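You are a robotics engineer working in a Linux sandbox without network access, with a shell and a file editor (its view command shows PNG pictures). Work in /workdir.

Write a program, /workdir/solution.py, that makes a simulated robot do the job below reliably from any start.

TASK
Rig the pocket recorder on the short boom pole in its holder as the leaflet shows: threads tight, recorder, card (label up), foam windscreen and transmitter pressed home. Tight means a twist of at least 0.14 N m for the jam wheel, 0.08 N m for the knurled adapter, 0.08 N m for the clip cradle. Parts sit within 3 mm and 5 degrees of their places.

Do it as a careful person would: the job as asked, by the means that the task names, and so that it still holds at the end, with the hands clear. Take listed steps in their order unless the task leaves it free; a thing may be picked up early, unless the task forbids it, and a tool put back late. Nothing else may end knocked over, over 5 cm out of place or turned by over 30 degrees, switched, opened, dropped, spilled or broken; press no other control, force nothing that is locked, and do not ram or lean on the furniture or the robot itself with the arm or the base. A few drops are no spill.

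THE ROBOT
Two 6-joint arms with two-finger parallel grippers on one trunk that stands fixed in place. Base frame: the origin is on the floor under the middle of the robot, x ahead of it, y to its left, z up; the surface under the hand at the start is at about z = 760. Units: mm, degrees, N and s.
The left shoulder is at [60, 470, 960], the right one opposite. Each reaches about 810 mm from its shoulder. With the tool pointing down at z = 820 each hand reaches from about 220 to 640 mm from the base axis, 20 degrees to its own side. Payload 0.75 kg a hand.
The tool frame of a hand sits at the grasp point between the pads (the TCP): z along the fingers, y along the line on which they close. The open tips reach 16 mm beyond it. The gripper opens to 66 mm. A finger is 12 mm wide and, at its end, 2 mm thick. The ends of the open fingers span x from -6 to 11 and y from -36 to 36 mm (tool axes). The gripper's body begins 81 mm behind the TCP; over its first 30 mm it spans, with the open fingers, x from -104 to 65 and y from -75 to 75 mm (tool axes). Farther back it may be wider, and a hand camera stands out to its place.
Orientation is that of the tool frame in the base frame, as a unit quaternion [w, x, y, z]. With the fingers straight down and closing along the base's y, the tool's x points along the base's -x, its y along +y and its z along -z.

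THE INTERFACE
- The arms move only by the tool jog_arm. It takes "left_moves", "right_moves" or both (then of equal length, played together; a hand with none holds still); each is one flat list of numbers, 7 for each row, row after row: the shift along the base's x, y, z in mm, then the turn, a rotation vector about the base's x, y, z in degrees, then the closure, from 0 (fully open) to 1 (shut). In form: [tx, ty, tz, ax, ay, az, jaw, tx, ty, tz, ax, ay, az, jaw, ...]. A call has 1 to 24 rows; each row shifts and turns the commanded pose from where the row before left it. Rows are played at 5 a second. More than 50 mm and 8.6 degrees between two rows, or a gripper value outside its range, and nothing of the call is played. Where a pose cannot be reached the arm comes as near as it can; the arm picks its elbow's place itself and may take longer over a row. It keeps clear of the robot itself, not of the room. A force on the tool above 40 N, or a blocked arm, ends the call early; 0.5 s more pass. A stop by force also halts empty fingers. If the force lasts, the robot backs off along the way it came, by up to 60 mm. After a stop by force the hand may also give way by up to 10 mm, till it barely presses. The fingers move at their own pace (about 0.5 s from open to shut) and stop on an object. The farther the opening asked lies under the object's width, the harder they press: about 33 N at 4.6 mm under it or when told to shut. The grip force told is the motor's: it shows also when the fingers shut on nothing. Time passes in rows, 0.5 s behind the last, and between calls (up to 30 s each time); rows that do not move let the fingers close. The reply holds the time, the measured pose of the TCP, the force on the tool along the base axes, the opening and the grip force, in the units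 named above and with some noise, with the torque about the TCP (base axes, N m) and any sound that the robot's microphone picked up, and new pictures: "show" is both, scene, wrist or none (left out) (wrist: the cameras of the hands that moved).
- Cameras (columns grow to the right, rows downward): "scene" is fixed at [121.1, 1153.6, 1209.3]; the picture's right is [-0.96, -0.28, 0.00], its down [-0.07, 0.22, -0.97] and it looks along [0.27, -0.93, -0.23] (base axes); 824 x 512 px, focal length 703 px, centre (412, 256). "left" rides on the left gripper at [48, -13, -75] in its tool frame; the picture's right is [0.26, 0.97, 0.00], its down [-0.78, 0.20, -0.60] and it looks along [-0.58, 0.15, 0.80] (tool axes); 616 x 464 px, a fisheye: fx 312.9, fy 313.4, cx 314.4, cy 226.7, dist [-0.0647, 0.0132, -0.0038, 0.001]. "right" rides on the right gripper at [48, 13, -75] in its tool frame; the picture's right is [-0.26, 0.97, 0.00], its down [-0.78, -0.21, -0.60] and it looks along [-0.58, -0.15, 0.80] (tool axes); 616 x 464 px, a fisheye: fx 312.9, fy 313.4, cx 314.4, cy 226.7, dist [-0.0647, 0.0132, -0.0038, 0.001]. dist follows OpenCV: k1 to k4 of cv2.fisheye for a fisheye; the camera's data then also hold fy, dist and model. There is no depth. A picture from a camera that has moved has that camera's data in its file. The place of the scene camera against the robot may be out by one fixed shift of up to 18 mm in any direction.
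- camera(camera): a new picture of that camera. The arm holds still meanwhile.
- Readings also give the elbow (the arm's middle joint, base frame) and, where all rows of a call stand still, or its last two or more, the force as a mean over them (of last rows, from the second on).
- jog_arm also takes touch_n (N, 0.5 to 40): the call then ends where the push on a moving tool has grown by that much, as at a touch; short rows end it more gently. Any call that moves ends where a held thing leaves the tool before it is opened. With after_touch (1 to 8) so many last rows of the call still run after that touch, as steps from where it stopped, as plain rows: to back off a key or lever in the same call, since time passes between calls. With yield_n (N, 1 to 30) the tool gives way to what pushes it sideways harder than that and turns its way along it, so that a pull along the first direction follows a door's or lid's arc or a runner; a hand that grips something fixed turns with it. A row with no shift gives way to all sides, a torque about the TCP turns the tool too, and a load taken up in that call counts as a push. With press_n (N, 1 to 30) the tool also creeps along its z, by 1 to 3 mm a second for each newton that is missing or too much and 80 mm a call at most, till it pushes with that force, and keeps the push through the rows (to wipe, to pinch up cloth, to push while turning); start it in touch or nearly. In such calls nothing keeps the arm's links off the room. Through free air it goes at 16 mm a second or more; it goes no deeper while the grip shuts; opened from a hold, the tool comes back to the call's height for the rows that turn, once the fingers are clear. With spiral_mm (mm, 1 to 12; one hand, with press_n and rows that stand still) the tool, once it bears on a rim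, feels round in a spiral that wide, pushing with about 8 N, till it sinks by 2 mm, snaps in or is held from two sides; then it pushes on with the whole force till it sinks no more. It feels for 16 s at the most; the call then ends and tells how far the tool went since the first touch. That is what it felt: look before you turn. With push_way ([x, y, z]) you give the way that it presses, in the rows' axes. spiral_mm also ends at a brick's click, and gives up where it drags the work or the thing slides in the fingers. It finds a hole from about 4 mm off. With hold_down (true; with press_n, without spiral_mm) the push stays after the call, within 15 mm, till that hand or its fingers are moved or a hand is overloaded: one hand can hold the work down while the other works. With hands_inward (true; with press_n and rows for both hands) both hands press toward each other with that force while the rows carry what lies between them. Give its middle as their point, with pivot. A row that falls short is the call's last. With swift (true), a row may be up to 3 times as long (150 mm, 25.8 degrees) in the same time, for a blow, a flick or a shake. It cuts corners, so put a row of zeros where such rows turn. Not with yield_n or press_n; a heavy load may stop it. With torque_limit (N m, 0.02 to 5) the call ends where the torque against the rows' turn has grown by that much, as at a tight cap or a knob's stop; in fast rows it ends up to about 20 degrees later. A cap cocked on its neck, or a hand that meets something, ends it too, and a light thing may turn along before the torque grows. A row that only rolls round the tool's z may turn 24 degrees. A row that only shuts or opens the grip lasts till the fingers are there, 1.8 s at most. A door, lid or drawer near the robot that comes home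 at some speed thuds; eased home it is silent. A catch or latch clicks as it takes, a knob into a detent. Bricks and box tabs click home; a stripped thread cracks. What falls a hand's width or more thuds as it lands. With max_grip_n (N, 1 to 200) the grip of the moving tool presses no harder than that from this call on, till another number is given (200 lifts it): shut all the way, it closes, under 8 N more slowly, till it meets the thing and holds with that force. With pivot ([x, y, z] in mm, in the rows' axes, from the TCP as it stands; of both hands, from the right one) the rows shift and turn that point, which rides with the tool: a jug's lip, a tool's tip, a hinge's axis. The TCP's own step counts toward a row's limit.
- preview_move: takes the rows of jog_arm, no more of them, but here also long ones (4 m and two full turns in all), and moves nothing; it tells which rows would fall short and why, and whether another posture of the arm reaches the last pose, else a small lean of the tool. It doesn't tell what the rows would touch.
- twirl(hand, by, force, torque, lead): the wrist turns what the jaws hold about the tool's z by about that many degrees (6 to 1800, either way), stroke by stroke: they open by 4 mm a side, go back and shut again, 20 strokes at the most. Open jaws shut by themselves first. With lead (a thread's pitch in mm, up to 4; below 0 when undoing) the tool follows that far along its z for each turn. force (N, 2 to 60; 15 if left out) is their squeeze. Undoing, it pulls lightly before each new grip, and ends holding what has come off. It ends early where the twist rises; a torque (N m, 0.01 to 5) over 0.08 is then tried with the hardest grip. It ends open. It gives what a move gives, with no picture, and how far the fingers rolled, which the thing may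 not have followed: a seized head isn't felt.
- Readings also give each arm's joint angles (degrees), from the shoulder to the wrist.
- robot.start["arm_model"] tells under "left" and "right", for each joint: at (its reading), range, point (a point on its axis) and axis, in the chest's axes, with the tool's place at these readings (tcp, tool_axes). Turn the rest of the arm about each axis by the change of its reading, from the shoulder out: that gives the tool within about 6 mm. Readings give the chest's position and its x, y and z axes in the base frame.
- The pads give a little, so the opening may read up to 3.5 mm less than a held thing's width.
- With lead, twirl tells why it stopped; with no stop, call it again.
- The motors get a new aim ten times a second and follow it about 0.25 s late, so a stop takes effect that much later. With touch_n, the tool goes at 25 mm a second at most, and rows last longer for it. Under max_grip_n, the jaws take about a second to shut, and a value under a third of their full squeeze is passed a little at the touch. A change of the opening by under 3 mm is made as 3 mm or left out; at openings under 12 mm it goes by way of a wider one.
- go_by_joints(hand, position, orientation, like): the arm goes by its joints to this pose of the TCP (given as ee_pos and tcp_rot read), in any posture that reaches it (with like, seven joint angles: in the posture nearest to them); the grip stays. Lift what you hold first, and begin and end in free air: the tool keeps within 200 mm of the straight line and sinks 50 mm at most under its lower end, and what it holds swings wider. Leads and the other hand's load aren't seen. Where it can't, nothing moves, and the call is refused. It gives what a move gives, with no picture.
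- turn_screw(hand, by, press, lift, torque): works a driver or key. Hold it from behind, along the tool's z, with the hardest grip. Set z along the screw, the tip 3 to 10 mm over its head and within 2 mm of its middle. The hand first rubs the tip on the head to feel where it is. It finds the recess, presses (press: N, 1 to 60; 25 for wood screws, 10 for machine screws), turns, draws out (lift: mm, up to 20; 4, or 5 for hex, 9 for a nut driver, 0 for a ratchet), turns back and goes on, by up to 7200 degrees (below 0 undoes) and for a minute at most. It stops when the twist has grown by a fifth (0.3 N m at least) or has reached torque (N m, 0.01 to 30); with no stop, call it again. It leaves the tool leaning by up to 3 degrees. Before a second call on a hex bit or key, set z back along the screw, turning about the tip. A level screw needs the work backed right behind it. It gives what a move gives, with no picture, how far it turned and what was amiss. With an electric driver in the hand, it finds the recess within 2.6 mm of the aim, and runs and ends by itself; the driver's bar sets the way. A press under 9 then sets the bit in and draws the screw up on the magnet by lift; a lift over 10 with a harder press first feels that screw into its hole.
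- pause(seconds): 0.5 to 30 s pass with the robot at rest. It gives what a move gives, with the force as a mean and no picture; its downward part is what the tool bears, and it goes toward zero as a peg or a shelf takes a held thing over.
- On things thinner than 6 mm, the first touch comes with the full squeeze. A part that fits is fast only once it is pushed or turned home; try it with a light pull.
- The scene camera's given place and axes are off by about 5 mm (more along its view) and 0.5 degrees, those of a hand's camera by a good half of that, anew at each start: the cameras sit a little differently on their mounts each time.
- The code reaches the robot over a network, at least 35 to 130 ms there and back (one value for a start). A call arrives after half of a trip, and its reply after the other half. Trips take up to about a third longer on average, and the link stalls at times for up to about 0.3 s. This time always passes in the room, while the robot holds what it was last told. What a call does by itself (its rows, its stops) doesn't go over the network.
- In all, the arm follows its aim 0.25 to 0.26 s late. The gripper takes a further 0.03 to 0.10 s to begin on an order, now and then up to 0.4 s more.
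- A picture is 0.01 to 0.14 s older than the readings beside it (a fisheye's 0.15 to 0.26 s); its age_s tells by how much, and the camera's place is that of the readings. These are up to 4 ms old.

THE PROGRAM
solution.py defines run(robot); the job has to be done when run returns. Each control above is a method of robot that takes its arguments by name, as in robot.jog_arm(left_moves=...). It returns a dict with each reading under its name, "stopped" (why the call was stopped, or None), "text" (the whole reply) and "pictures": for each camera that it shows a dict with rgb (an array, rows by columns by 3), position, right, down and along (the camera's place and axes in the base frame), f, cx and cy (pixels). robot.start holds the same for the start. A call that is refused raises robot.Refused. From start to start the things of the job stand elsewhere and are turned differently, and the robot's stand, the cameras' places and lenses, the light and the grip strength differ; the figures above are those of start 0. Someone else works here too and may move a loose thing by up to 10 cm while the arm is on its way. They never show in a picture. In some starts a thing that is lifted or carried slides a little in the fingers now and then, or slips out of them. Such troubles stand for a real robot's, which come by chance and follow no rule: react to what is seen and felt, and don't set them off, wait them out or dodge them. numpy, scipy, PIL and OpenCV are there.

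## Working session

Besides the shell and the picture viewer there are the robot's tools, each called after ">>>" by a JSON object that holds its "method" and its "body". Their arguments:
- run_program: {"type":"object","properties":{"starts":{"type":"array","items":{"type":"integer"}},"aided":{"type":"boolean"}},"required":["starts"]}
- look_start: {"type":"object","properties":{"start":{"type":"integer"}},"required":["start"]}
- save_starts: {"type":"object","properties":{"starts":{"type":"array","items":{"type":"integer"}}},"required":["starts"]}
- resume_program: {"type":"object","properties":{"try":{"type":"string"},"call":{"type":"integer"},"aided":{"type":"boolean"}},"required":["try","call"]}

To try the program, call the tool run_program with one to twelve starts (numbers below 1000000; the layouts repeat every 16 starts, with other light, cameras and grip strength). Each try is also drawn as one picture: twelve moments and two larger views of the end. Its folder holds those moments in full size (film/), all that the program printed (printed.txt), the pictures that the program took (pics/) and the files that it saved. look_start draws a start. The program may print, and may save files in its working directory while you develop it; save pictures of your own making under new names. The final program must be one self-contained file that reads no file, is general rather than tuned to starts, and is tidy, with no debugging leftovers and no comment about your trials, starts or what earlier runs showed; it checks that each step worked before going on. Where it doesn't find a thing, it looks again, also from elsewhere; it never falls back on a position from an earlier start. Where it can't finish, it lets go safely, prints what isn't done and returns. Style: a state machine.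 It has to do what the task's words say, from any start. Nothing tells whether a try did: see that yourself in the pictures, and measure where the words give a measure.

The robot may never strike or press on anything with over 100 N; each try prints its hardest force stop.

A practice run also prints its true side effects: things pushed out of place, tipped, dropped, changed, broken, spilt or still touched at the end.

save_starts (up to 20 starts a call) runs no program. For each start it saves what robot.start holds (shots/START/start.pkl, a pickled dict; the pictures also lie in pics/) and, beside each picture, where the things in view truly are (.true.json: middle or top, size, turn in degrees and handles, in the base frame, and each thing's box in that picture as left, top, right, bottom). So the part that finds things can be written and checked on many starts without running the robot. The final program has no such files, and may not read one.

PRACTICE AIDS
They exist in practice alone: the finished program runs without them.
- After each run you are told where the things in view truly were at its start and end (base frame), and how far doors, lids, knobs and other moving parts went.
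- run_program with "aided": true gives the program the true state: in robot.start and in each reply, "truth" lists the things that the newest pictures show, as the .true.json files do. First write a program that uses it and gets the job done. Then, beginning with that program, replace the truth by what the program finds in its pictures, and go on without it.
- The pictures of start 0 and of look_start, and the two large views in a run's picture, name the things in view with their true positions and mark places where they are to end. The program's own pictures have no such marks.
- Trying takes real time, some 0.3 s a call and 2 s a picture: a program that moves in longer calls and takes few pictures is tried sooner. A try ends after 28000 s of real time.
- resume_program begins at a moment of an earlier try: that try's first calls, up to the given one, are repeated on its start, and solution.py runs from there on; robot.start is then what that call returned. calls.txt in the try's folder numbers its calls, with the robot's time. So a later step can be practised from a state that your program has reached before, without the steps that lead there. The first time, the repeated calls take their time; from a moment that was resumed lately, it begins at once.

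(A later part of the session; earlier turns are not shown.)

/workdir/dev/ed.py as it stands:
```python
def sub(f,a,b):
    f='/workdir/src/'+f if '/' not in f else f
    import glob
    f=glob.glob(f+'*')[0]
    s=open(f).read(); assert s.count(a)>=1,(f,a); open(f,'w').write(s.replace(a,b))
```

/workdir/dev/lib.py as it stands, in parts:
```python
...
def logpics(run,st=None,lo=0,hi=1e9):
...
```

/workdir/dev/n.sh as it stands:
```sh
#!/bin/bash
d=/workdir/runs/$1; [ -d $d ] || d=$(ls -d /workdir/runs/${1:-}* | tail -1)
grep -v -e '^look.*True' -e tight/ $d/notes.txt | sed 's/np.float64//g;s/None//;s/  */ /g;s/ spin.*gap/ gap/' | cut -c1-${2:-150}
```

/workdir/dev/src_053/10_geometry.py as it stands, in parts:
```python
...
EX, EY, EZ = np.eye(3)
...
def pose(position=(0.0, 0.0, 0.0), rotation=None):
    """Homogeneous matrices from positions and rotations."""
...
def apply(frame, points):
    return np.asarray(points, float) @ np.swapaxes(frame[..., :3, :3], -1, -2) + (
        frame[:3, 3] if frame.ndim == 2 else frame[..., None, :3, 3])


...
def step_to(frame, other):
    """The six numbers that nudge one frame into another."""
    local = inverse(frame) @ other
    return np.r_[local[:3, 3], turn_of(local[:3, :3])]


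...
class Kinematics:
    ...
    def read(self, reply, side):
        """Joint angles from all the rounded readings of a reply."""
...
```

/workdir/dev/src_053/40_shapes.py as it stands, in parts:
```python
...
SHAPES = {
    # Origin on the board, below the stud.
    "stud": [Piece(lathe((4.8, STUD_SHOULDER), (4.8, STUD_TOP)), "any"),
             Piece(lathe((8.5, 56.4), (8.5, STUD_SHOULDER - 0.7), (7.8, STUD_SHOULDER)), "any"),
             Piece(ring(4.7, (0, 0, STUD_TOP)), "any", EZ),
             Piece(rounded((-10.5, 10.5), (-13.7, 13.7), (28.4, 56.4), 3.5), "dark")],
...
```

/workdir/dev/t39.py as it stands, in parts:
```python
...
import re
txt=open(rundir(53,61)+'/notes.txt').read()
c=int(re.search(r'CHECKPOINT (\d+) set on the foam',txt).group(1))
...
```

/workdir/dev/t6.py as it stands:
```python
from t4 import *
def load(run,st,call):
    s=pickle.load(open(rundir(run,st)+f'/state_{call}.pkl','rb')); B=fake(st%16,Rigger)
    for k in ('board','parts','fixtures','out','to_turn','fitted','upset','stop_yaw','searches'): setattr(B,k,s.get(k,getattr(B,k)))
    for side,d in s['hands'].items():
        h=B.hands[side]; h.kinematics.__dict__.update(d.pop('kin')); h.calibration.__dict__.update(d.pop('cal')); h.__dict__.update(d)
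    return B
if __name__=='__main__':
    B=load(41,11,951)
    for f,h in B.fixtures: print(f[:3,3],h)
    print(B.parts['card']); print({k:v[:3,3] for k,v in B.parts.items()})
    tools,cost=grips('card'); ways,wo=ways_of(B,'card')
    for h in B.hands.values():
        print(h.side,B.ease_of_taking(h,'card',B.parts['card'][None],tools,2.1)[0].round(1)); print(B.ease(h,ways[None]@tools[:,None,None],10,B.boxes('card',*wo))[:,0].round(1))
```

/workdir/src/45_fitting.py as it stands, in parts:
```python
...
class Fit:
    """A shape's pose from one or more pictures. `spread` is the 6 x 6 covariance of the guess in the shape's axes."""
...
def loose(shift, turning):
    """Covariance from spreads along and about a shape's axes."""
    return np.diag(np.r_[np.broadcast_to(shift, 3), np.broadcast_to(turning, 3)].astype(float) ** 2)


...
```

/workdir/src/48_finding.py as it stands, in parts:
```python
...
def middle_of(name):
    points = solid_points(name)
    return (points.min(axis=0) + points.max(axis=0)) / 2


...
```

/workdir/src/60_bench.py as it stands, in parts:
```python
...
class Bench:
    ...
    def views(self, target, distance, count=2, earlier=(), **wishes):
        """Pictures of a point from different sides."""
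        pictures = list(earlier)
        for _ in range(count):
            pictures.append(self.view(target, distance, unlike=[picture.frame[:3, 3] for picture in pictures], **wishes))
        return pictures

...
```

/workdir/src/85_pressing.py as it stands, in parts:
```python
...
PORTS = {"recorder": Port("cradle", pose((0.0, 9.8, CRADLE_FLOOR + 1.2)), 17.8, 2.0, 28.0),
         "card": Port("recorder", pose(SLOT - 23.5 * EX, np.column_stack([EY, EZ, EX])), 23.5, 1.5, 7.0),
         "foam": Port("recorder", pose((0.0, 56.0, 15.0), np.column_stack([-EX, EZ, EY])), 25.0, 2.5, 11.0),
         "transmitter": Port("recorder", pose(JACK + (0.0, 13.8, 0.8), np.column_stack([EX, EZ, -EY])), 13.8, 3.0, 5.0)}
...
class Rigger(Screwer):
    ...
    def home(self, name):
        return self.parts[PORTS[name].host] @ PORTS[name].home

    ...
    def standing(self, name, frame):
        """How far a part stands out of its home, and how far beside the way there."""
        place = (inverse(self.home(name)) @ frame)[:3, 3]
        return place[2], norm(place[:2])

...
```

```bash
cd /workdir/dev; for s in 68 69 70 71 73 74 75; do echo == $s; ./n.sh 054_start$s 110 | awk '/press the card/{f=1} /set on the foam/{f=0} f' | grep -e '^press' -e SHORT -e fit -e touch -e snap -e 'TRUE recorder card' -e '^crank right'| awk '/^press/{l=$0; next} {if(l!="") print l; l=""; print}'; done
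```

```text
== 68
SHORT 11.235280456683624 11.708025330179519
fit card [-0. -1.5 17.3 2. -1.6 0.6] 0.71
 TRUE recorder card [405.0, -82.0, 917.0] 90.0 98
 TRUE recorder card [405.0, -82.0, 917.0] 90.0 98
fit card [-0. -2.6 17.4 2.5 -1. -0.5] 0.79
touch right [1. 0. 0.] [ 0. 0. -1.] 5.699505689350937
refit card [-0.7 -1.3 -1. 1.9 -0.1 0.2] 0.69 0.64 TRUTH [ 0.5 0.8 -1.2] tilt 94/98
touched [ 0.2 -0.2 0.4 -0. 0.1 -0.7] [-1.2 2.5 -1.1]
touched [ 0.2 -0.1 0.5 -0. 0. -0.7] [-1.5 2.2 -2.4]
press 3.75 931 1.7 [-0. 2. 1.2] F [-3.5 0.8 -1.5] 0.0
 call 932 jog_arm ['heard: snap']
press 3.75 932 -0.3 [-0. 1.2 0.7] F [-6.1 -3.5 0.9] 0.0
fit card [ 0.6 0.8 17.3 0.3 -0.2 -0.2] 0.29
 TRUE recorder card [424.0, -82.0, 919.0] 91.0 90
 TRUE recorder card [424.0, -82.0, 919.0] 91.0 90
fit card [-0.3 0.4 10.6 -0.2 -0.2 -0.2] 0.26
touch right [1. 0. 0.] [ 0. 0. -1.] 5.699432787364892
refit card [ 0.1 -2.6 -1.5 3.2 -0.5 0.6] 0.65 0.55 TRUTH [-10.5 -0. -2.5] tilt 92/90
touched [ 3.4 0.7 0.6 0.1 -0.2 -0.1] [-0.4 2.3 -1.4]
touched [ 3. 0.7 0.3 0.2 -0.1 -0.2] [-0.6 1.8 -1.8]
press 5.75 983 -4.9 [-0.1 3.5 0.6] F [-5.4 0. -1. ] 0.0
fit card [ 0.2 -0.3 -1.1 0.1 0.1 -0.2] 0.79
 TRUE recorder card [429.0, -84.0, 919.0] 101.0 90
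== 69
SHORT 5.794501280710202 9.148542350279198
fit card [-0.1 -0.2 9.9 0.3 0.4 -0.4] 0.88
 TRUE recorder card [460.0, -32.0, 919.0] 91.0 90
 TRUE recorder card [460.0, -32.0, 919.0] 91.0 90
fit card [-0.1 -0.3 9.6 -0.2 0.1 0.2] 0.73
touch right [1. 0. 0.] [ 0. 0. -1.] 5.699911570025978
refit card [-0. -0.2 -0.7 0.4 -0.1 0.3] 0.74 0.54 TRUTH [0.8 0.2 0.7] tilt 90/90
touched [ 0.9 -1.2 0.5 -0. -0.3 -0.9] [-2.5 1.4 0.1]
touched [ 0.7 0.6 1.7 -0.1 -0.6 -0.5] [-1.5 -0.1 -0.1]
press 3.75 990 1.8 [-0. 1.9 1. ] F [-3.5 -0.8 -0.1] 0.0
 call 991 jog_arm ['heard: snap']
press 3.75 991 -0.9 [-0. 1.3 0.5] F [-7.3 -6.5 1.7] 0.0
fit card [ 0.1 -0.8 0.8 0.3 -0.2 -0. ] 0.51
 TRUE recorder card [472.0, -32.0, 919.0] 91.0 90
== 70
SHORT 14.276900922543968 14.390479764526285
fit card [-0. -0.5 16.3 0.7 0.5 -0.4] 0.66
 TRUE recorder card [454.0, -182.0, 918.0] 90.0 93
 TRUE recorder card [454.0, -182.0, 918.0] 90.0 93
fit card [ 0.1 -1. 16.1 1. 0.4 -0.5] 0.77
touch right [1. 0. 0.] [ 0. 0. -1.] 5.699988115120335
refit card [-0.3 -0.4 -1.3 1. 0. 0.1] 0.86 0.61 TRUTH [0.7 0.8 0.1] tilt 92/93
touched [ 3.1 1.2 0.1 -0. -0.5 -0.5] [-2. -3.8 0.8]
touched [ 3. -1. 0.7 0.2 -0.7 -1.1] [-0.8 1.9 -1.6]
press 2.75 743 4.0 [-0. -0.6 0.4] F [-6.3 -3.1 1.9] 0.0
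 call 744 jog_arm ['heard: snap']
press 2.75 744 0.9 [-0. -1.4 0. ] F [-5.5 -3.9 2.4] 0.0
fit card [-0.3 -0.2 5.4 -0. -0.3 -0.5] 0.25
 TRUE recorder card [470.0, -182.0, 919.0] 90.0 90
 TRUE recorder card [470.0, -182.0, 919.0] 90.0 90
fit card [ 0.3 0.7 0.4 -0.2 -0.3 -0.1] 0.72
 TRUE recorder card [470.0, -182.0, 919.0] 90.0 90
== 71
SHORT 14.431348938765721 14.263284552474342
fit card [ 0.2 1. 13.3 0.7 -1. 0.3] 0.75
 TRUE recorder card [457.0, -82.0, 919.0] 90.0 90
 TRUE recorder card [457.0, -82.0, 919.0] 90.0 90
fit card [ 0. -0.2 13.1 -0.3 0.7 0.4] 0.78
touch right [1. 0. 0.] [ 0. 0. -1.] 5.699971504472555
refit card [ 0.3 0. -0.8 0.3 -0.2 0.7] 0.9 0.57 TRUTH [1.4 0. 0.8] tilt 89/90
touched [ 3.7 1.6 1.2 -0.2 -0.6 0.4] [-0.8 -0.5 0. ]
touched [ 3.2 1.2 0.7 -0.1 -0.5 0.3] [-0.7 -0.7 -0.1]
press 3.75 812 2.7 [ 0. 1.6 -0.2] F [-4. -0.1 0.1] 0.0
 call 813 jog_arm ['heard: snap']
press 3.75 813 -0.2 [ 0. -0.1 0.7] F [-8.1 -4.7 3.4] 0.0
fit card [-0.1 0. 13.6 -0. -0.3 -0.4] 0.3
 TRUE recorder card [472.0, -82.0, 919.0] 91.0 90
 TRUE recorder card [472.0, -82.0, 919.0] 91.0 90
fit card [-0.2 -0.6 8.8 -0. -0.3 -0. ] 0.41
touch right [1. 0. 0.] [ 0. 0. -1.] 5.699777322871547
refit card [-1.1 -2. -1.7 2.5 -1. -0.1] 0.69 0.53 TRUTH [-7.6 1.7 -2.3] tilt 92/90
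touched [ 3.2 0.4 -0.4 -0.1 0. -0.2] [0.2 0.9 0. ]
touched [ 2.1 0.8 -0.8 -0.1 0.1 -0.2] [-1.6 0.3 1. ]
press 5.75 861 -11.5 [-0.1 7.4 0.5] F [-5.7 -5.7 2.8] 0.0
fit card [ 0.6 0.3 -0.1 -0.4 0.3 0.1] 0.83
 TRUE recorder card [486.0, -86.0, 919.0] 113.0 90
== 73
SHORT 11.673871289723001 12.04241611356653
fit card [-0.4 0. 11. 0.4 0.3 0.2] 0.78
 TRUE recorder card [407.0, -232.0, 919.0] 90.0 91
 TRUE recorder card [407.0, -232.0, 919.0] 90.0 91
fit card [-0.9 -0.3 11. 0.5 0.7 0.6] 0.84
touch right [ 1. -0.3 0. ] [ 0. -0. -1.] 5.6521727384039435
refit card [-0.4 -0.2 -0.6 0.3 -0.2 -0.3] 0.8 0.55 TRUTH [1.5 0.9 0.4] tilt 91/91
touched [ 0.6 -2. 0.5 -0.1 0. -0.7] [-1.3 2.2 -2.2]
touched [ 0.6 -1.4 0.4 -0. 0.1 -0.6] [ 1.5 2.8 -1.4]
press 2.75 772 3.1 [-0. -1.8 -0.8] F [-5.2 -1.4 -1.1] 0.0
 call 773 jog_arm ['heard: snap']
press 2.75 773 0.7 [-0. -1.7 -0.1] F [-4.9 -0.6 0.6] 0.0
fit card [ 0.5 0.1 -0.6 -0.1 -0. 0.1] 0.85
 TRUE recorder card [420.0, -232.0, 919.0] 89.0 90
== 74
SHORT 14.183845623405793 15.042095061528109
fit card [-0.6 -0.5 16. 0.9 -0.2 1.2] 0.68
 TRUE recorder card [404.0, -181.0, 918.0] 90.0 93
 TRUE recorder card [404.0, -181.0, 918.0] 90.0 93
fit card [-0.1 -0.3 15.6 1.1 -0.1 0.4] 0.91
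touch right [ 1. -0.3 0. ] [ 0. -0. -1.] 5.6510300822888055
refit card [-0.1 -0.4 -0.8 1.1 0.7 -0.1] 0.95 0.61 TRUTH [ 1.6 -0.2 0.2] tilt 92/93
touched [ 3.5 0.5 1.3 -0.3 -0.9 0.1] [-1. 0. -0.5]
touched [ 2.9 0.1 -0.5 -0.1 -0.4 -0.1] [-0.3 0.2 0.5]
press 2.75 788 4.3 [0. 0.4 0.7] F [-5.2 -4.8 3.4] 0.0
 call 789 jog_arm ['heard: snap']
press 2.75 789 2.1 [-0. 0.3 1.4] F [-5.4 -2. -1. ] 0.0
fit card [ 0.5 -0.2 9.9 0.1 0.2 -0.1] 0.21
fit card [ 0.5 -0.2 8.4 -0.1 0.5 -0.2] 0.29
 TRUE recorder card [420.0, -182.0, 919.0] 90.0 90
 TRUE recorder card [420.0, -182.0, 919.0] 90.0 90
fit card [-0.4 0.1 1.1 -0.1 -0. -0.4] 0.87
 TRUE recorder card [420.0, -182.0, 919.0] 90.0 90
== 75
SHORT 7.500715422761235 7.913570494649615
fit card [-0.4 -0.7 7.1 -0.1 0.3 -0.6] 0.82
 TRUE recorder card [412.0, -232.0, 919.0] 90.0 90
 TRUE recorder card [412.0, -232.0, 919.0] 90.0 90
fit card [ 0.2 -0.1 7.7 0.3 0. -0. ] 0.84
touch right [ 1. -0.3 0. ] [ 0. -0. -1.] 5.647764801952239
refit card [ 0. 0. -0.4 -0.1 0.3 -0.3] 0.81 0.52 TRUTH [1. 0.3 0.3] tilt 90/90
touched [ 1.5 -0.3 1.2 0. -0.2 -0.4] [-4.5 -0.3 -1.6]
touched [ 1.6 0.1 0.9 -0. -0.2 -0.3] [-1.1 0.4 -2.1]
press 0.75 700 2.5 [ 0. -2.4 -1.3] F [-5.8 -4.1 2.1] 0.0
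 call 701 jog_arm ['heard: snap']
press 1.75 701 1.0 [ 0. -2.3 -0.4] F [-4.1 0.2 2.2] 0.0
fit card [-0. 0.2 -1. -0.2 0.4 -0.5] 0.73
 TRUE recorder card [421.0, -232.0, 919.0] 90.0 90
```

```bash
cd /workdir/dev; ./n.sh 054_start72 130 | awk '/set in the card/{f=1} f' | grep -v -e '^crank [0-9]' | head -120
```

```text
CHECKPOINT 890 set in the card t=1349
find card 240 (array([ -75.1, -280.6, 2.3]), array([ 0., -0., 1.]), 0.59, 'TRUTH [-0.2 0.3 0.3] tilt 0/0')
squarely 0.78
front 0.6238095238095238
plan card right grip [-0.3 0. -1. ] [-1. -0. 0.3] 2.1 direct 
refit card [-0.4 0.5 0.1 0.5 -0.1 -0.3] 0.7 1.0 TRUTH [-0.5 -0. 0.3] tilt 0/0
take card [-1.1 0.6 0.7 0. 0.3 -0.1] [0. 1.1 2.4]
inspect card [ 0.2 0.1 -0.1 -0.1 0.1 -0.1] 0.72 0.28 0.7 TRUTH [-0.4 0.2 -0. ] tilt 0/0
inspect card [-0. -0.3 -1.7 -0.6 -0.2 -0.3] 0.98 0.29 0.7 TRUTH [1.7 0.5 1. ] tilt 89/90
sight [-0. 0.3 0.1 -0.1 0. -0. ] 0.45 0.44
inspect card [-0.2 0.5 0.1 0.7 0.3 0. ] 0.91 0.3 0.7 TRUTH [1.5 0.3 1.2] tilt 90/91
sight [ 0.3 0.1 0. -0.1 -0. -0. ] 0.47 0.45
inspect card [-0.1 -0.1 0. -0.1 0.3 0. ] 0.89 0.3 0.7 TRUTH [1.9 0.1 1. ] tilt 90/90
sight [ 0.5 0.2 0. -0.1 -0. -0. ] 0.5 0.44
near 927 [ 0.3 0.7 27.1 0.4 1. -0.2] F [ 1. 3.1 -1.8] 0.7
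enter 0 0 928 [ 0.7 0.6 27.1 0.4 0.9 -0.3] F [ 1.2 1.5 -0.2] 0.7
enter 0 0 929 [ 0.7 0.5 27. 0.4 0.9 -0.2] F [ 0.2 1.8 -0.1] 0.7
enter 0 0 930 [ 0.7 0.5 26.9 0.4 0.9 -0.3] F [-1.4 -0.3 -0.4] 0.7
enter 0 1 931 [ 1.3 -1. 22.7 0.1 1.2 -0.2] F [-0.4 -1.6 -1.3] 0.7
enter 1.5 1 932 [ 1.4 0.6 20.5 0.5 1.4 -0.3] F [ 0.9 4.7 -1.6] 0.7
enter 1.5 1 933 [ 0.8 0.5 18.3 -0.2 -0.1 -0.4] F [-3.5 -7.1 2.2] 0.7
inspect card [-0.4 -0.2 0.1 -0. 0.3 0. ] 0.92 0.13 0.7 TRUTH [0.9 0.1 1.1] tilt 90/90
 TRUE recorder card [446.0, 67.0, 919.0] 88.0 90
CHECKPOINT 936 press the card home t=1421
SHORT 13.957675161028307 14.888282813671001
recorder [-0.2 -0.8 0.1 0. 0.2 -0. ] 178.8 0.68 stack [72.3 -0. ] 0.59
fit card [ 0.1 -2.4 17.2 2.3 0. -0. ] 0.72
TROUBLE 957 press the card home the card is not home 
 TRUE clip cradle [486.0, 101.0, 902.0] 179.0 0
 TRUE recorder card [449.0, 67.0, 917.0] 88.0 99
CHECKPOINT 962 set in the card t=1464
 TRUE recorder card [449.0, 67.0, 917.0] 88.0 99
CHECKPOINT 963 press the card home t=1464
recorder [-0.2 -0.8 0.2 -0.1 0.2 0. ] 178.8 0.71 stack [72.6 -0.8] 0.6
fit card [ 0.4 -1.4 17.3 2.7 -2.8 0.1] 0.79
touch right [1. 0.3 0. ] [ 0. 0. -1.] 5.589548905957462
look 137 call 980 right False [ 0. 0.2 0.1 0. -0. 0. ]
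refit card [ 0.8 -0.8 -1.2 1.1 1.1 -0.3] 0.72 0.61 TRUTH [ 1.5 -0.4 -0.7] tilt 94/99
touched [ 3.1 -0.1 -0.8 0.2 -0.2 -0.2] [ 0.3 5.3 -0.5]
touched [ 3.4 0.5 0.7 0.3 -0.2 -0.2] [ 1.7 6.2 -1.5]
press 0.75 987 17.4 [0. 0.7 0.3] F [-3.9 -7.5 3.1] 0.0
press 0.75 988 16.8 [-0. -0.1 -0. ] F [-4.4 -4.4 2.4] 0.0
press 1.75 989 11.3 [0.1 3.3 1.1] F [-4.5 -7.9 2.7] 0.0
press 1.75 990 9.9 [-0. -0.4 -0.6] F [-5.4 -7.3 3.2] 0.0
press 1.75 991 9.6 [-0. -0.8 0.9] F [-5.6 -7.5 3.1] 0.0
press 2.75 992 8.8 [-0. -0.9 0.8] F [-6.1 -4.9 0.9] 0.0
press 2.75 993 8.5 [-0. -1.2 -0.1] F [-6.1 -4. -0.3] 0.0
 call 994 jog_arm ['heard: snap']
press 3.75 994 2.0 [ 0.1 2.3 -1.1] F [-4.4 -5.3 0.4] 0.0
recorder [-0.2 -0.4 0.6 -0.1 0. 0. ] 178.8 0.71 stack [72.5 -0.7] 0.66
fit card [-1. -1.4 11.1 0.5 -0.2 -0.5] 0.16
fit card [ 0. -0.3 11.2 0.1 0.1 -0.5] 0.14
TROUBLE 1018 press the card home the card was not seen in its place 
 TRUE clip cradle [486.0, 101.0, 902.0] 179.0 0
 TRUE recorder card [467.0, 67.0, 919.0] 89.0 90
CHECKPOINT 1023 set in the card t=1563
refit card [-1.4 1.6 0.8 -0.7 1.5 -0.1] 0.17 0.68 TRUTH [-17.6 0.4 -0.4] tilt 93/90
find card 244 
find card 244 
find card 7857 (array([ 145.8, -160. , 10.6]), array([ 0.8, 0.2, -0.6]), 0.12, 'TRUTH [ 93.2 -113.9 -146.3] tilt 123/90')
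find card 7857 (array([ 145.8, -160. , 10.6]), array([ 0.8, 0.2, -0.6]), 0.12, 'TRUTH [ 93.2 -113.9 -146.3] tilt 123/90')
on rig card (array([ 38. , -32.2, 149.2]), array([ 0. , 1. , -0.1]), 0.47, 'TRUTH [-0.1 0.4 -0.6] tilt 96/90')
corner [17.3 0. 0. 26.2]
refit card [ 0.8 1. 0.4 0.2 1.4 -0.2] 0.74 0.55 TRUTH [ 0.2 -0.7 -1.7] tilt 96/90
plan card left grip [0. 0.9 0.4] [ 0. -0.4 0.9] 24.0 relay (array([-32.1, 253. , 1.1]), array([ 0., -1., 0.]))
refit card [-0.1 0.2 -1.3 -0. 0.8 0.1] 0.75 0.34 TRUTH [-1.1 -0.7 -1.8] tilt 96/90
take card [ -1.3 8.5 -13.5 1. 2.2 0.6] [-9.6 2.5 27.9]
TROUBLE 1075 set in the card the fingers did not get round the card 
 TRUE recorder card [470.0, 65.0, 919.0] 95.0 90
CHECKPOINT 1080 set in the card t=1668
refit card [ 2.1 -1.2 3.6 -0. -5.9 -0.8] 0.7 0.35 TRUTH [-0.5 0.6 -1. ] tilt 96/90
plan card left grip [0. 0.9 0.4] [ 0. -0.4 0.9] 24.0 relay (array([-41.7, 372.2, 1.1]), array([ 0., -1., 0.]))
refit card [ 0.1 -0. -0.1 0. 0.1 0. ] 0.73 0.28 TRUTH [-0.6 0.4 -1. ] tilt 96/90
take card [ -0.2 4.5 -10.5 0.9 1.7 0.6] [-8.6 4.7 23. ]
TROUBLE 1100 set in the card the fingers did not get round the card 
 call 1102 jog_arm ["left hand out of reach, approached as far as the arm can: row 1 (row 1: the arm can't take that pose from thi
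 TRUE recorder card [477.0, 63.0, 919.0] 104.0 90
CHECKPOINT 1106 set in the card t=1707
refit card [-0.4 -0.9 5.8 -0. -2.3 -0.2] 0.0 0.0 TRUTH [-1.8 3.7 -0.8] tilt 96/90
find card 240 
find card 240 
find card 7725 (array([ 147. , -149.4, -9.7]), array([-0.5, 0. , 0.9]), 0.26, 'TRUTH [ 82.9 -120.8 -144.1] tilt 31/90')
find card 7725 (array([ 147. , -149.4, -9.7]), array([-0.5, 0. , 0.9]), 0.26, 'TRUTH [ 82.9 -120.8 -144.1] tilt 31/90')
on rig card (array([ 45.4, -51.7, 167.9]), array([-0.4, -0.5, -0.8]), 0.59, 'TRUTH [-11.7 -6.9 7.8] tilt 139/90')
corner [0. 0. 0. 0.]
refit card [ 0.5 2.9 -2.1 -1.2 -2. -3.2] 0.23 0.43 TRUTH [-15.3 -8.2 7.7] tilt 138/90
find card 241 
find card 241 
find card 7675 (array([146.3, 35.4, 1.9]), array([-0. , -0.1, 1. ]), 0.24, 'TRUTH [ 80.7 72.7 -130.2] tilt 5/90')
find card 7675 (array([146.3, 35.4, 1.9]), array([-0. , -0.1, 1. ]), 0.22, 'TRUTH [ 80.7 72.7 -130.2] tilt 5/90')
on rig card (array([ 58.5, 29. , 161.2]), array([ 0., 1., -0.]), 0.27, 'TRUTH [ 9.9 70.2 13.2] tilt 90/90')
find card 26925 (array([ -76.8, -260.9, 9.7]), array([-0.9, -0.5, 0. ]), 0.34, 'TRUTH [-140.7 -239.9 -138.2] tilt 89/90')
find card 26925 (array([ -76.8, -260.9, 9.7]), array([-0.9, -0.5, 0. ]), 0.34, 'TRUTH [-140.7 -239.9 -138.2] tilt 89/90')
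find card 238 (array([ -69.1, -263.4, 8.1]), array([ 0.9, -0.3, -0. ]), 0.27, 'TRUTH [-133.2 -242.4 -140.2] tilt 90/90')
find card 238 (array([ -69.1, -263.4, 8.1]), array([ 0.9, -0.3, -0. ]), 0.27, 'TRUTH [-133.2 -242.4 -140.2] tilt 90/90')
find card 5913 (array([-153.7, -361.3, 9.8]), array([ 0.9, -0.4, -0.2]), 0.21, 'TRUTH [-216.3 -340. -141.1] tilt 100/90')
find card 5913 (array([-153.7, -361.3, 9.8]), array([ 0.9, -0.4, -0.2]), 0.21, 'TRUTH [-216.3 -340. -141.1] tilt 100/90')
find card 26847 (array([-137. , 284.8, 16.4]), array([-0.7, 0.7, 0.3]), 0.44, 'TRUTH [-198.1 336.9 -127.1] tilt 73/90')
find card 26847 (array([-137. , 284.8, 16.4]), array([-0.7, 0.7, 0.3]), 0.44, 'TRUTH [-198.1 336.9 -127.1] tilt 73/90')
find card 225 (array([-141.9, 324. , -3.6]), array([ 0.4, 0.9, -0. ]), 0.35, 'TRUTH [-205.9 345. -151.8] tilt 90/90')
find card 225 (array([-141.9, 324. , -3.6]), array([ 0.4, 0.9, -0. ]), 0.35, 'TRUTH [-205.9 345. -151.8] tilt 90/90')
find card 4541 (array([-109.9, 266.4, 0.8]), array([ 1., 0., -0.]), 0.19, 'TRUTH [-173.9 319.4 -147.3] tilt 90/90')
find card 4541 (array([-109.9, 266.4, 0.8]), array([ 1., 0., -0.]), 0.19, 'TRUTH [-173.9 319.4 -147.3] tilt 90/90')
find card 26768 (array([ 127.6, -458.2, 10.3]), array([ 0.4, -0.8, -0.5]), 0.37, 'TRUTH [ 71.7 -432.3 -146. ] tilt 121/90')
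find card 26768 (array([ 127.6, -458.2, 10.3]), array([ 0.4, -0.8, -0.5]), 0.37, 'TRUTH [ 71.7 -432.3 -146. ] tilt 121/90')
look 222 call 1309 right False [ 0.5 0.1 -0.2 0. -0. 0. ]
look 223 call 1312 right False [-0.1 -0.2 -0.1 -0. 0. -0.1]
find card 241 (array([ 127.5, -483.6, 22.9]), array([ 0., 0., -1.]), 0.07, 'TRUTH [ 63.5 -446.6 -141.1] tilt 179/90')
find card 241 (array([ 127.5, -483.6, 22.9]), array([ 0., 0., -1.]), 0.07, 'TRUTH [ 63.5 -446.6 -141.1] tilt 179/90')
look 226 call 1322 right False [-0.1 -0.3 -0. -0.2 -0. -0. ]
find card 4461 (array([ 45.1, -445.7, -8.5]), array([0., 0., 1.]), 0.14, 'TRUTH [ -18.8 -408.7 -140.5] tilt 0/90')
find card 4461 (array([ 45.1, -445.7, -8.5]), array([0., 0., 1.]), 0.14, 'TRUTH [ -18.8 -408.7 -140.5] tilt 0/90')
find card 26690 (array([-97.9, 282. , 16.7]), array([ 0.2, -0.3, -0.9]), 0.32, 'TRUTH [-167. 321.7 -146.2] tilt 158/90')
find card 26690 (array([-97.9, 282. , 16.7]), array([ 0.2, -0.3, -0.9]), 0.32, 'TRUTH [-167. 321.7 -146.2] tilt 158/90')
TROUBLE 1354 set in the card the card was not found 
 TRUE recorder card [477.0, 63.0, 919.0] 104.0 90
CHECKPOINT 1359 set in the card t=2267
find card 238 (array([-98.6, 284.9, 15.3]), array([ 0.2, 0.6, -0.8]), 0.43, 'TRUTH [-172.1 318.7 -145.2] tilt 140/90')
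find card 238 (array([-98.6, 284.9, 15.3]), array([ 0.2, 0.6, -0.8]), 0.43, 'TRUTH [-172.1 318.7 -145.2] tilt 140/90')
corner [66.4 75.9 63.9 66.8]
```

```bash
cd /workdir/dev; cat > e.py <<'EOF'
from ed import sub
sub('85','''        frame, pictures = self.home(name) @ pose(max(0.0, self.standing(name, self.parts[name])[0]) * EZ), []
        for _ in range(2):
            pictures = self.views(apply(frame, 28.0 * EZ if name == "card" else middle_of(name)), 150.0, 2, pictures,
                                  elevation=50.0, without=("cradle", "recorder", name))
            fit = max((Fit(pictures, SHAPES[name], frame @ pose(out * EZ), loose((1.5, 1.5, 3.0), 1.5),
                           (14, 10, 7, 5, 3, 2, 2), [(SHAPES["recorder"], self.parts["recorder"])])
                       for out in (0.0, -5.0, 5.0, 10.0)), key=lambda fit: fit.support)
''','''        home, pictures = self.home(name), []
        for _ in range(2):
            pictures = self.views(apply(home, 30.0 * EZ if name == "card" else middle_of(name)), 150.0, 2, pictures,
                                  elevation=50.0, without=("cradle", "recorder", name))
            fit = max((Fit(pictures, SHAPES[name], home @ pose(out * EZ), loose((1.5, 1.5, 3.0), 1.5),
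                           (14, 10, 7, 5, 3, 2, 2), [(SHAPES["recorder"], self.parts["recorder"])])
                       for out in np.arange(-2.0, PORTS[name].depth, 3.0)), key=lambda fit: fit.support)
''')
EOF
python e.py; cat > t41.py <<'EOF'
from t6 import *
import re
# replay measure_fit's last pictures before each checkpoint that follows a press state
for run in (52,53,54):
  for d in sorted(glob.glob('/workdir/runs/%03d_*'%run)):
    st=int(d.split('start')[1]); txt=open(d+'/notes.txt').read().split('\n'); last=None; row=[]
    for line in txt:
        if line.startswith('look'): call=int(line.split()[3])
        if line.startswith('fit '): last=(line.split()[1],call,line)
        if line.startswith('CHECKPOINT') and last:
            name,c,l=last; last=None
            B=load(run,st,int(line.split()[1])); Ps=[P for P in logpics(run,st,c-8,c)][-2:]; H=B.home(name)
            fs=[Fit(Ps,SHAPES[name],H@pose(o*EZ),loose((1.5,1.5,3.0),1.5),(14,10,7,5,3,2,2),[(SHAPES['recorder'],B.parts['recorder'])]) for o in np.arange(-2.0,PORTS[name].depth,3.0)]
            f=max(fs,key=lambda f:f.support); o=step_to(H,f.frame)[2]
            rest=[g.support for g in fs if abs(step_to(H,g.frame)[2]-o)>2]
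            row.append('%s %.1f q%.2f s%.0f/%.0f (was %s)'%(name[:4],o,f.quality,f.support,max(rest,default=-99),l.replace('[',' ').split()[4]))
    print(run,st,' | '.join(row),flush=True)
EOF
python t41.py
```

```text
52 48 card 0.5 q0.73 s23/3 (was 0.3) | foam 0.2 q0.38 s10/-35 (was 0.1) | tran -2.1 q0.73 s57/-6 (was -2.1)
52 49 card 2.4 q0.90 s37/-6 (was 2.5) | card 0.4 q0.82 s29/-12 (was 0.4) | foam 0.0 q0.55 s65/-28 (was 0.1) | tran -0.1 q0.73 s56/17 (was -0.1)
52 50 card -0.1 q0.67 s19/-14 (was -0.1) | foam 3.3 q0.23 s-38/-55 (was 22.9) | foam -0.6 q0.57 s66/-26 (was -0.6) | tran 0.2 q0.79 s69/22 (was 0.1)
52 51 card 0.1 q0.72 s22/-5 (was 0.2) | foam 0.1 q0.65 s90/-56 (was 0.1) | tran 1.1 q0.73 s53/17 (was 1.1)
52 52 card 0.8 q0.66 s19/12 (was 0.9) | foam 2.3 q0.20 s-45/-54 (was 11.5) | foam -0.4 q0.56 s60/-47 (was -0.4) | tran -2.0 q0.00 s-48/-58 (was 16.2) | tran 0.6 q0.71 s60/18 (was 0.6)
52 53 card 0.6 q0.80 s28/-14 (was 0.6) | foam -0.3 q0.51 s53/-43 (was -0.3) | tran 0.5 q0.67 s63/-1 (was 0.5)
52 54 card 0.2 q0.83 s29/-8 (was 0.1) | foam 0.0 q0.58 s75/-55 (was -0.) | tran 0.9 q0.76 s70/29 (was 0.9)
52 55 card -0.0 q0.66 s19/14 (was -0.7) | foam -0.0 q0.48 s44/-37 (was -0.) | tran 0.0 q0.83 s68/44 (was 0.1)
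52 56 card 0.1 q0.86 s27/-18 (was 0.) | foam -0.4 q0.74 s96/7 (was -0.4) | tran 0.7 q0.76 s81/15 (was 0.7)
52 57 card 0.3 q0.89 s33/-8 (was 0.3) | foam -0.3 q0.45 s33/-35 (was -0.3) | tran -0.1 q0.82 s67/20 (was -0.1)
53 49 card 0.4 q0.84 s15/-16 (was 0.5) | foam -0.0 q0.58 s75/-72 (was 0.) | tran 0.8 q0.77 s73/22 (was 0.8)
53 50 card -0.2 q0.78 s22/-16 (was -0.2) | foam 0.1 q0.73 s110/-30 (was 0.1) | tran 1.9 q0.72 s46/23 (was 1.8)
53 52 card -1.6 q0.84 s27/-11 (was -1.6) | foam -0.5 q0.45 s32/-81 (was -0.5) | tran 0.6 q0.75 s55/22 (was 0.6)
53 58 card 0.0 q0.87 s31/-0 (was 0.) | foam -0.1 q0.48 s43/-68 (was -0.1) | tran 0.8 q0.90 s76/25 (was 0.9)
53 59 card -0.4 q0.84 s29/-7 (was -0.4) | foam 0.0 q0.53 s58/-69 (was 0.) | tran 0.1 q0.57 s33/-5 (was 0.1)
53 60 card -0.8 q0.68 s18/14 (was -0.8) | foam -0.3 q0.65 s87/-43 (was -0.3) | tran 0.7 q0.69 s59/12 (was 0.8)
53 61 card 15.3 q0.71 s39/17 (was 15.3) | card 6.3 q0.89 s42/11 (was 6.3) | card 4.1 q0.63 s20/-10 (was -3.4) | foam -0.4 q0.51 s53/-60 (was -0.4) | tran 0.0 q0.71 s59/10 (was 0.)
53 62 card 0.1 q0.84 s27/-14 (was 0.1) | foam -0.0 q0.53 s60/-67 (was -0.) | tran 0.2 q0.80 s61/8 (was 0.2)
53 63 card 0.3 q0.91 s33/-8 (was 0.3) | foam -0.7 q0.51 s53/-71 (was -0.7) | tran 0.9 q0.52 s30/-5 (was 0.9)
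53 64 card 1.4 q0.90 s35/-8 (was 1.4) | foam -0.1 q0.60 s80/-56 (was -0.1) | tran 0.5 q0.77 s74/13 (was 0.5)
53 65 card 1.4 q0.70 s22/-6 (was 1.4) | card -0.1 q0.67 s19/14 (was -0.1) | foam -0.5 q0.77 s117/-47 (was -0.5) | tran 0.5 q0.71 s50/12 (was 0.5)
53 67 card -0.5 q0.76 s24/-0 (was -0.5) | foam -0.2 q0.56 s68/-32 (was -0.2) | tran 0.4 q0.76 s60/16 (was 0.5)
54 68 card 17.3 q0.72 s41/19 (was 17.3) | card -0.3 q0.83 s27/-6 (was 17.3) | card -1.3 q0.80 s24/-15 (was -1.1) | foam -0.4 q0.48 s45/-51 (was -0.4) | tran 0.2 q0.81 s58/23 (was 0.4)
54 69 card 9.9 q0.87 s44/24 (was 9.9) | card -0.5 q0.65 s15/-18 (was 0.8) | foam -0.4 q0.56 s61/-26 (was -0.4) | tran -0.5 q0.82 s72/12 (was -0.5)
54 70 card 16.3 q0.66 s32/19 (was 16.3) | card -0.5 q0.75 s22/-7 (was 5.4) | card 0.4 q0.73 s23/-11 (was 0.4) | foam -0.3 q0.54 s62/-27 (was -0.3) | tran -0.1 q0.74 s64/17 (was -0.2)
54 71 card 13.3 q0.77 s40/14 (was 13.3) | card -1.0 q0.76 s24/-5 (was 13.6) | card -0.1 q0.83 s28/-10 (was -0.1) | foam -0.1 q0.66 s101/-56 (was -0.1) | tran 0.0 q0.90 s75/18 (was 0.)
54 72 card 17.3 q0.72 s40/27 (was 17.2) | card -0.2 q0.86 s28/-15 (was 11.2)
54 73 card 11.0 q0.78 s38/19 (was 11.) | card -0.6 q0.87 s29/-13 (was -0.6) | foam -0.6 q0.67 s89/-54 (was -0.5) | tran 0.1 q0.71 s54/5 (was 0.1)
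54 74 card 15.9 q0.68 s35/25 (was 16.) | card 0.1 q0.86 s30/1 (was 8.4) | card 1.1 q0.87 s31/-9 (was 1.1) | foam -0.4 q0.62 s78/-12 (was -0.3) | tran -0.0 q0.79 s59/23 (was -0.)
54 75 card 7.1 q0.81 s37/8 (was 7.1) | card -1.0 q0.75 s23/-4 (was -1.) | foam -0.3 q0.50 s50/-56 (was -0.4) | tran 1.4 q0.71 s65/26 (was 1.4)
```

```bash
cd /workdir/dev; ./n.sh 054_start72 130 | awk '/start the adapter/{f=1} /tighten the adapter/{f=0} f' | head -130 | cut -c1-110
```

```text
CHECKPOINT 216 start the adapter t=373
stud [75.5 0.4 0. ] 0.71
find adapter 240 (array([ -8. , -14. , 8.9]), array([-0., 1., 0.]), 0.75, 'TRUTH [ 0.5 0.4 -0.1] tilt 89/90')
plan adapter left grip [-0. -0.6 -0.8] [-0. -0.8 0.6] 18.0 relay (array([-50.6, 307.5, 0. ]), array([0., 0., 1
refit adapter [-0.2 -0.1 -0.8 0.3 1.2 0.1] 0.75 1.0 TRUTH [ 0.9 -0.3 -0.2] tilt 90/90
take adapter [-0.4 0.3 -0.2 0.4 0.4 -0.5] [ 1.1 -0.6 -0.2]
inspect adapter [ 0.2 2. 4. 2.8 0.3 -0.2] 0.7 0.66 16.9 TRUTH [-1.6 2.1 0.8] tilt 92/90
inspect adapter [-0. 0. -0.2 0. -0. -0. ] 0.72 0.65 16.9 TRUTH [0.1 3. 1.7] tilt 1/2
find adapter 244 (array([-50.5, 305.2, 0.3]), array([-0., -0., 1.]), 0.54, 'TRUTH [-0.5 2.2 0.1] tilt 0/0')
plan adapter left grip [ 0. 0.2 -1. ] [-0. -1. -0.2] 18.0 direct 
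refit adapter [-0.1 0.1 -0.3 -0.1 0. 0.3] 0.76 1.0 TRUTH [-0.5 2.4 -0.2] tilt 0/0
take adapter [ 0.7 0. -0.1 0.2 0.1 -0.4] [ 1.2 -1.1 -3. ]
inspect adapter [-0.2 0.3 0.5 -1.6 -0.1 -0. ] 0.57 0.74 16.6 TRUTH [-0.1 2.3 -0.1] tilt 1/0
inspect adapter [-0.1 -0.2 0.3 1.7 -0.1 0. ] 0.5 0.62 16.6 TRUTH [0.2 0.8 0.8] tilt 1/2
over c 278 part [ 76.1 0.3 105. ] tilt 0.3 yaw -119.8 F [-3.2 1.6 -0.4] gap 16.6
inspect adapter [ 0.2 -1.7 1.8 0.5 0.7 0.2] 0.65 0.72 16.6 TRUTH [-1.1 0.9 2. ] tilt 0/0
plunged c 281 part [ 73.6 1.1 102.2] tilt 0.6 yaw -119.7 F [-9.6 8. 4.9] gap 16.6
inspect adapter [ 0. -0. 0. -0.1 -0. -0. ] 0.66 0.72 16.6 TRUTH [-1. 1.8 1.8] tilt 0/0
plunged c 284 part [ 73.9 0.9 102. ] tilt 0.8 yaw -120.0 F [-0.1 -1.3 10.2] gap 16.6
inspect adapter [-0.2 -0.1 0.4 0.3 -0. -0. ] 0.62 0.73 16.6 TRUTH [-1.7 1.7 1.8] tilt 0/0
plunged c 287 part [ 74.2 0.9 101.9] tilt 1.0 yaw -120.0 F [-0.9 0.1 9.2] gap 16.6
inspect adapter [ 0.1 -0. -0. -0. 0. -0. ] 0.52 0.72 16.6 TRUTH [-1. 1.4 2.3] tilt 0/1
over c 298 part [ 73.9 1.1 103.3] tilt 0.3 yaw -119.9 F [ 3.5 -3.2 -2.9] gap 16.6
inspect adapter [ 0. 0. -0. 0.6 0.1 0. ] 0.58 0.72 16.6 TRUTH [-1.6 1.9 1.8] tilt 0/1
plunged c 301 part [ 74.3 0.7 102.1] tilt 0.8 yaw -119.9 F [-1.6 1. 5. ] gap 16.6
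inspect adapter [ 0. -0.1 -0.1 -0.9 0.1 -0. ] 0.64 0.72 16.6 TRUTH [-1.3 1.5 1.6] tilt 0/0
plunged c 304 part [ 74.5 0.4 101.9] tilt 0.1 yaw -120.3 F [ 4.8 -3.7 8.5] gap 16.6
inspect adapter [-0. 0. 0.1 0.1 0.1 -0. ] 0.6 0.72 16.6 TRUTH [-1.2 1.4 1.7] tilt 0/0
plunged c 307 part [ 74.7 0.4 102. ] tilt 0.5 yaw -120.2 F [ 3.2 -2.7 8.7] gap 16.6
inspect adapter [-0.1 -0.1 -0. -0.4 -0.1 -0. ] 0.51 0.73 16.6 TRUTH [-1.2 1.3 1.6] tilt 0/0
over c 318 part [ 75.3 0.3 102.9] tilt 0.4 yaw -119.9 F [ 4.1 -5.5 -3. ] gap 16.6
inspect adapter [ 0.1 -0.4 -0.3 -0.1 0. -0. ] 0.64 0.71 16.6 TRUTH [-1. 1.5 1.3] tilt 0/0
plunged c 321 part [ 74.9 0.5 101.4] tilt 0.7 yaw -120.1 F [-1. -0.6 6.9] gap 16.6
inspect adapter [-0.1 -0.2 0.3 -0.4 0. -0. ] 0.64 0.71 16.6 TRUTH [-1. 1.3 1.5] tilt 0/0
plunged c 324 part [ 75. 0.4 101.8] tilt 0.9 yaw -120.0 F [ 1.8 -1.7 8.4] gap 16.6
inspect adapter [ 0. -0.1 0. -0.6 0.1 -0. ] 0.63 0.72 16.6 TRUTH [-1. 1.2 1.5] tilt 1/0
plunged c 327 part [ 75. 0.3 101.7] tilt 1.3 yaw -120.0 F [ 3. -2.8 8. ] gap 16.6
inspect adapter [-0. -0.2 -0.1 -0.8 -0. -0. ] 0.51 0.73 16.6 TRUTH [-0.8 1.2 2. ] tilt 0/1
over c 338 part [ 74.1 1.5 105. ] tilt 0.6 yaw -120.0 F [-6.8 6.2 -1.5] gap 16.6
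inspect adapter [-0.1 0.5 0.7 1.8 0. 0. ] 0.48 0.61 16.6 TRUTH [-2. 2.1 2.7] tilt 1/2
plunged c 341 part [ 77.3 -1.1 103.9] tilt 2.0 yaw -120.1 F [-4. 2.4 5.6] gap 16.6
inspect adapter [-0. -0.1 -0.1 -0.3 0. -0. ] 0.57 0.71 16.6 TRUTH [-1.9 1.6 2.7] tilt 1/2
plunged c 344 part [ 78.3 -0.6 103.8] tilt 1.8 yaw -120.0 F [-3.1 2.4 7. ] gap 16.6
inspect adapter [ 0. 0. -0.1 -0.5 -0. -0. ] 0.63 0.71 16.6 TRUTH [-1.8 2.2 2.6] tilt 1/2
plunged c 347 part [ 79.3 -1. 103.8] tilt 1.5 yaw -120.0 F [ 2.1 -1.4 6.3] gap 16.6
inspect adapter [-0. 0.1 0. 0.1 0. -0. ] 0.59 0.71 16.6 TRUTH [-1.8 1.8 2.7] tilt 0/1
over c 358 part [ 78.2 1.3 106.8] tilt 1.0 yaw -119.9 F [-4.8 5. 0.2] gap 16.6
inspect adapter [ 0.1 -0.7 -0.4 2. 0. 0. ] 0.5 0.72 16.6 TRUTH [-1.2 1.6 1.6] tilt 0/0
plunged c 361 part [ 74.7 0.6 101.8] tilt 0.3 yaw -119.8 F [-6.8 5.6 0.7] gap 16.6
inspect adapter [ 0.1 -0.1 0.1 -0. -0. 0. ] 0.61 0.72 16.6 TRUTH [-1.3 1.6 1.6] tilt 0/0
plunged c 364 part [ 74.6 0.6 101.8] tilt 0.5 yaw -119.8 F [-6.9 5.2 3.2] gap 16.6
inspect adapter [-0. -0.1 0.4 0.1 -0. -0. ] 0.6 0.73 16.6 TRUTH [-1.2 1.5 1.7] tilt 0/0
plunged c 367 part [ 74.8 0.6 101.8] tilt 0.8 yaw -120.0 F [-3.9 4. 4.7] gap 16.6
inspect adapter [ 0. -0.1 0. 0.2 -0. 0. ] 0.56 0.73 16.6 TRUTH [-1.4 1.5 2.6] tilt 0/1
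over c 378 part [ 75.9 -1.4 105.3] tilt 0.3 yaw -119.8 F [ 2.8 -2.7 -1.1] gap 16.6
inspect adapter [ 0. -0.1 0.1 -0. 0. 0. ] 0.63 0.73 16.6 TRUTH [-1.2 1.1 2.3] tilt 0/1
plunged c 381 part [ 76.7 -0.9 103.6] tilt 0.2 yaw -119.8 F [-6.7 3.6 3.5] gap 16.6
inspect adapter [ 0. -0. 0.2 0.3 0.1 0. ] 0.62 0.73 16.6 TRUTH [-1.6 1.3 2.6] tilt 0/1
plunged c 384 part [ 78.4 -1.8 103.8] tilt 0.8 yaw -119.8 F [ 3. -3.6 3.5] gap 16.6
inspect adapter [ 0.1 -0.6 -0.5 0.5 0.1 0. ] 0.56 0.71 16.6 TRUTH [-1.1 1.2 1.5] tilt 0/0
plunged c 387 part [ 73.8 0.2 101.7] tilt 0.1 yaw -119.9 F [-1.2 0.7 5. ] gap 16.6
inspect adapter [ 0. -0.1 0. 0.1 0.1 0. ] 0.5 0.72 16.6 TRUTH [-1.2 1.7 2.2] tilt 0/0
over c 392 part [ 74.1 1.3 105.1] tilt 0.0 yaw -119.9 F [ 3.8 -2.4 1.3] gap 16.6
inspect adapter [-0. -0.4 -0. -0.4 -0. -0. ] 0.59 0.72 16.6 TRUTH [-1. 1.4 1.8] tilt 0/1
plunged c 395 part [ 72.8 0.5 103.1] tilt 0.4 yaw -120.2 F [-5.6 4.7 0.2] gap 16.6
inspect adapter [ 0.1 -0.2 -0. -0.2 0.1 0. ] 0.59 0.72 16.6 TRUTH [-0.9 1.1 1.6] tilt 0/0
plunged c 398 part [ 72.9 0.2 101.7] tilt 0.5 yaw -120.1 F [ 1. -1.4 2.7] gap 16.6
inspect adapter [-0.2 -0.1 0.1 0.2 0.1 -0. ] 0.54 0.72 16.6 TRUTH [-0.9 1.3 1.8] tilt 0/0
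plunged c 401 part [ 72.9 0.5 102.1] tilt 0.7 yaw -120.1 F [-5.8 4.8 -0.4] gap 16.6
inspect adapter [ 0. -0.1 0.2 0.5 0.1 0. ] 0.56 0.71 16.6 TRUTH [-1.6 1.8 2.8] tilt 0/2
over c 412 part [ 76.2 -1.2 103.8] tilt 0.3 yaw -119.9 F [ 3.6 -2.3 1.1] gap 16.6
inspect adapter [-0.1 0. -0.1 -0.3 0.1 -0. ] 0.6 0.71 16.6 TRUTH [-1.3 1.1 2.4] tilt 0/1
plunged c 415 part [ 76.6 -0.8 103.5] tilt 0.1 yaw -120.1 F [-6.7 4.9 5.2] gap 16.6
inspect adapter [-0.2 -0. -0. -1.4 -0. -0.1] 0.52 0.72 16.6 TRUTH [-1.2 1.6 2.1] tilt 1/2
plunged c 418 part [ 77.5 -1.2 103.3] tilt 1.3 yaw -120.0 F [-2.3 1.4 5.2] gap 16.6
inspect adapter [ 0.2 -0.2 -0. -1.7 -0. -0. ] 0.52 0.7 16.6 TRUTH [-0.9 1.3 2.2] tilt 3/9
plunged c 421 part [ 78.5 -0.3 102.4] tilt 3.1 yaw -120.0 F [-2.3 1.5 3.9] gap 16.6
inspect adapter [-0.2 0.3 0.2 -1.9 -0.1 -0.1] 0.46 0.71 16.6 TRUTH [-0.5 0.9 2.4] tilt 2/7
over c 432 part [ 76.4 -0.6 105.6] tilt 0.5 yaw -120.2 F [ 2.7 -1.6 -1.3] gap 16.6
inspect adapter [ 0.1 -0.3 -0.2 -1.6 -0.1 -0. ] 0.41 0.63 16.6 TRUTH [-0.9 1.2 1.5] tilt 1/5
plunged c 435 part [ 76.8 -0.8 102.7] tilt 1.4 yaw -120.2 F [-5.7 4.8 3.4] gap 16.6
inspect adapter [ 0.1 -0.2 -0.3 -1.2 -0.1 -0. ] 0.36 0.64 16.6 TRUTH [-0.6 0.8 1.3] tilt 2/4
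plunged c 438 part [ 76.8 -3.1 102.5] tilt 2.3 yaw -120.3 F [-1.9 0.9 3. ] gap 16.6
inspect adapter [-0.1 -0.1 0.2 0.3 0. -0. ] 0.39 0.64 16.6 TRUTH [-0.9 0.9 1.5] tilt 1/4
plunged c 441 part [ 77.7 -3. 102.7] tilt 1.8 yaw -120.4 F [-2.7 2.4 3. ] gap 16.6
TROUBLE 443 start the adapter the adapter did not catch its thread 
 TRUE knurled adapter [489.0, 101.0, 893.0] -30.0 2
CHECKPOINT 444 start the adapter t=687
stud [72.4 -0.3 0.3] 0.7
inspect adapter [ 0.2 0. -0.4 -0.5 -0.4 0. ] 0.61 0.64 16.6 TRUTH [-0.9 1.4 1.3] tilt 0/2
over c 458 part [ 72.4 -0.3 105.9] tilt 0.2 yaw -135.0 F [-4.2 3. -0.1] gap 16.6
inspect adapter [-0.1 -0.5 -0.4 1.9 -0. 0. ] 0.45 0.65 16.6 TRUTH [0.3 0.8 0.4] tilt 1/0
plunged c 461 part [ 72.6 -0.4 100.6] tilt 1.7 yaw -135.0 F [-5.1 6. 6.3] gap 16.6
inspect adapter [-0. 0.1 0.2 0.6 0.1 0. ] 0.47 0.65 16.6 TRUTH [-0.5 0.7 0.5] tilt 2/0
plunged c 464 part [ 72.8 -0.5 100.6] tilt 2.3 yaw -135.2 F [-4.4 3.8 3.2] gap 16.6
seated c 465 part [ 72.1 -0.6 100.2] tilt 0.3 yaw -135.0 F [-9.5 8.7 7.4] gap 16.6
seated c 466 part [ 72.1 -0.7 100.3] tilt 0.3 yaw -135.1 F [-0.6 0.6 8.6] gap 16.6
turned c 467 part [ 72.8 -1.4 100.1] tilt 0.3 yaw 165.3 F [-10.1 10.5 6.8] gap 16.6
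inspect adapter [-0.1 0.3 0.1 2.1 -0.3 0. ] 0.41 0.65 16.6 TRUTH [0. 0.2 1.1] tilt 2/0
pulled c 470 part [ 72.7 -1.3 100.6] tilt 2.3 yaw 165.3 F [ 3.1 -3.1 -8.8] gap 16.6
 TRUE knurled adapter [486.0, 99.0, 882.0] -105.0 0
```

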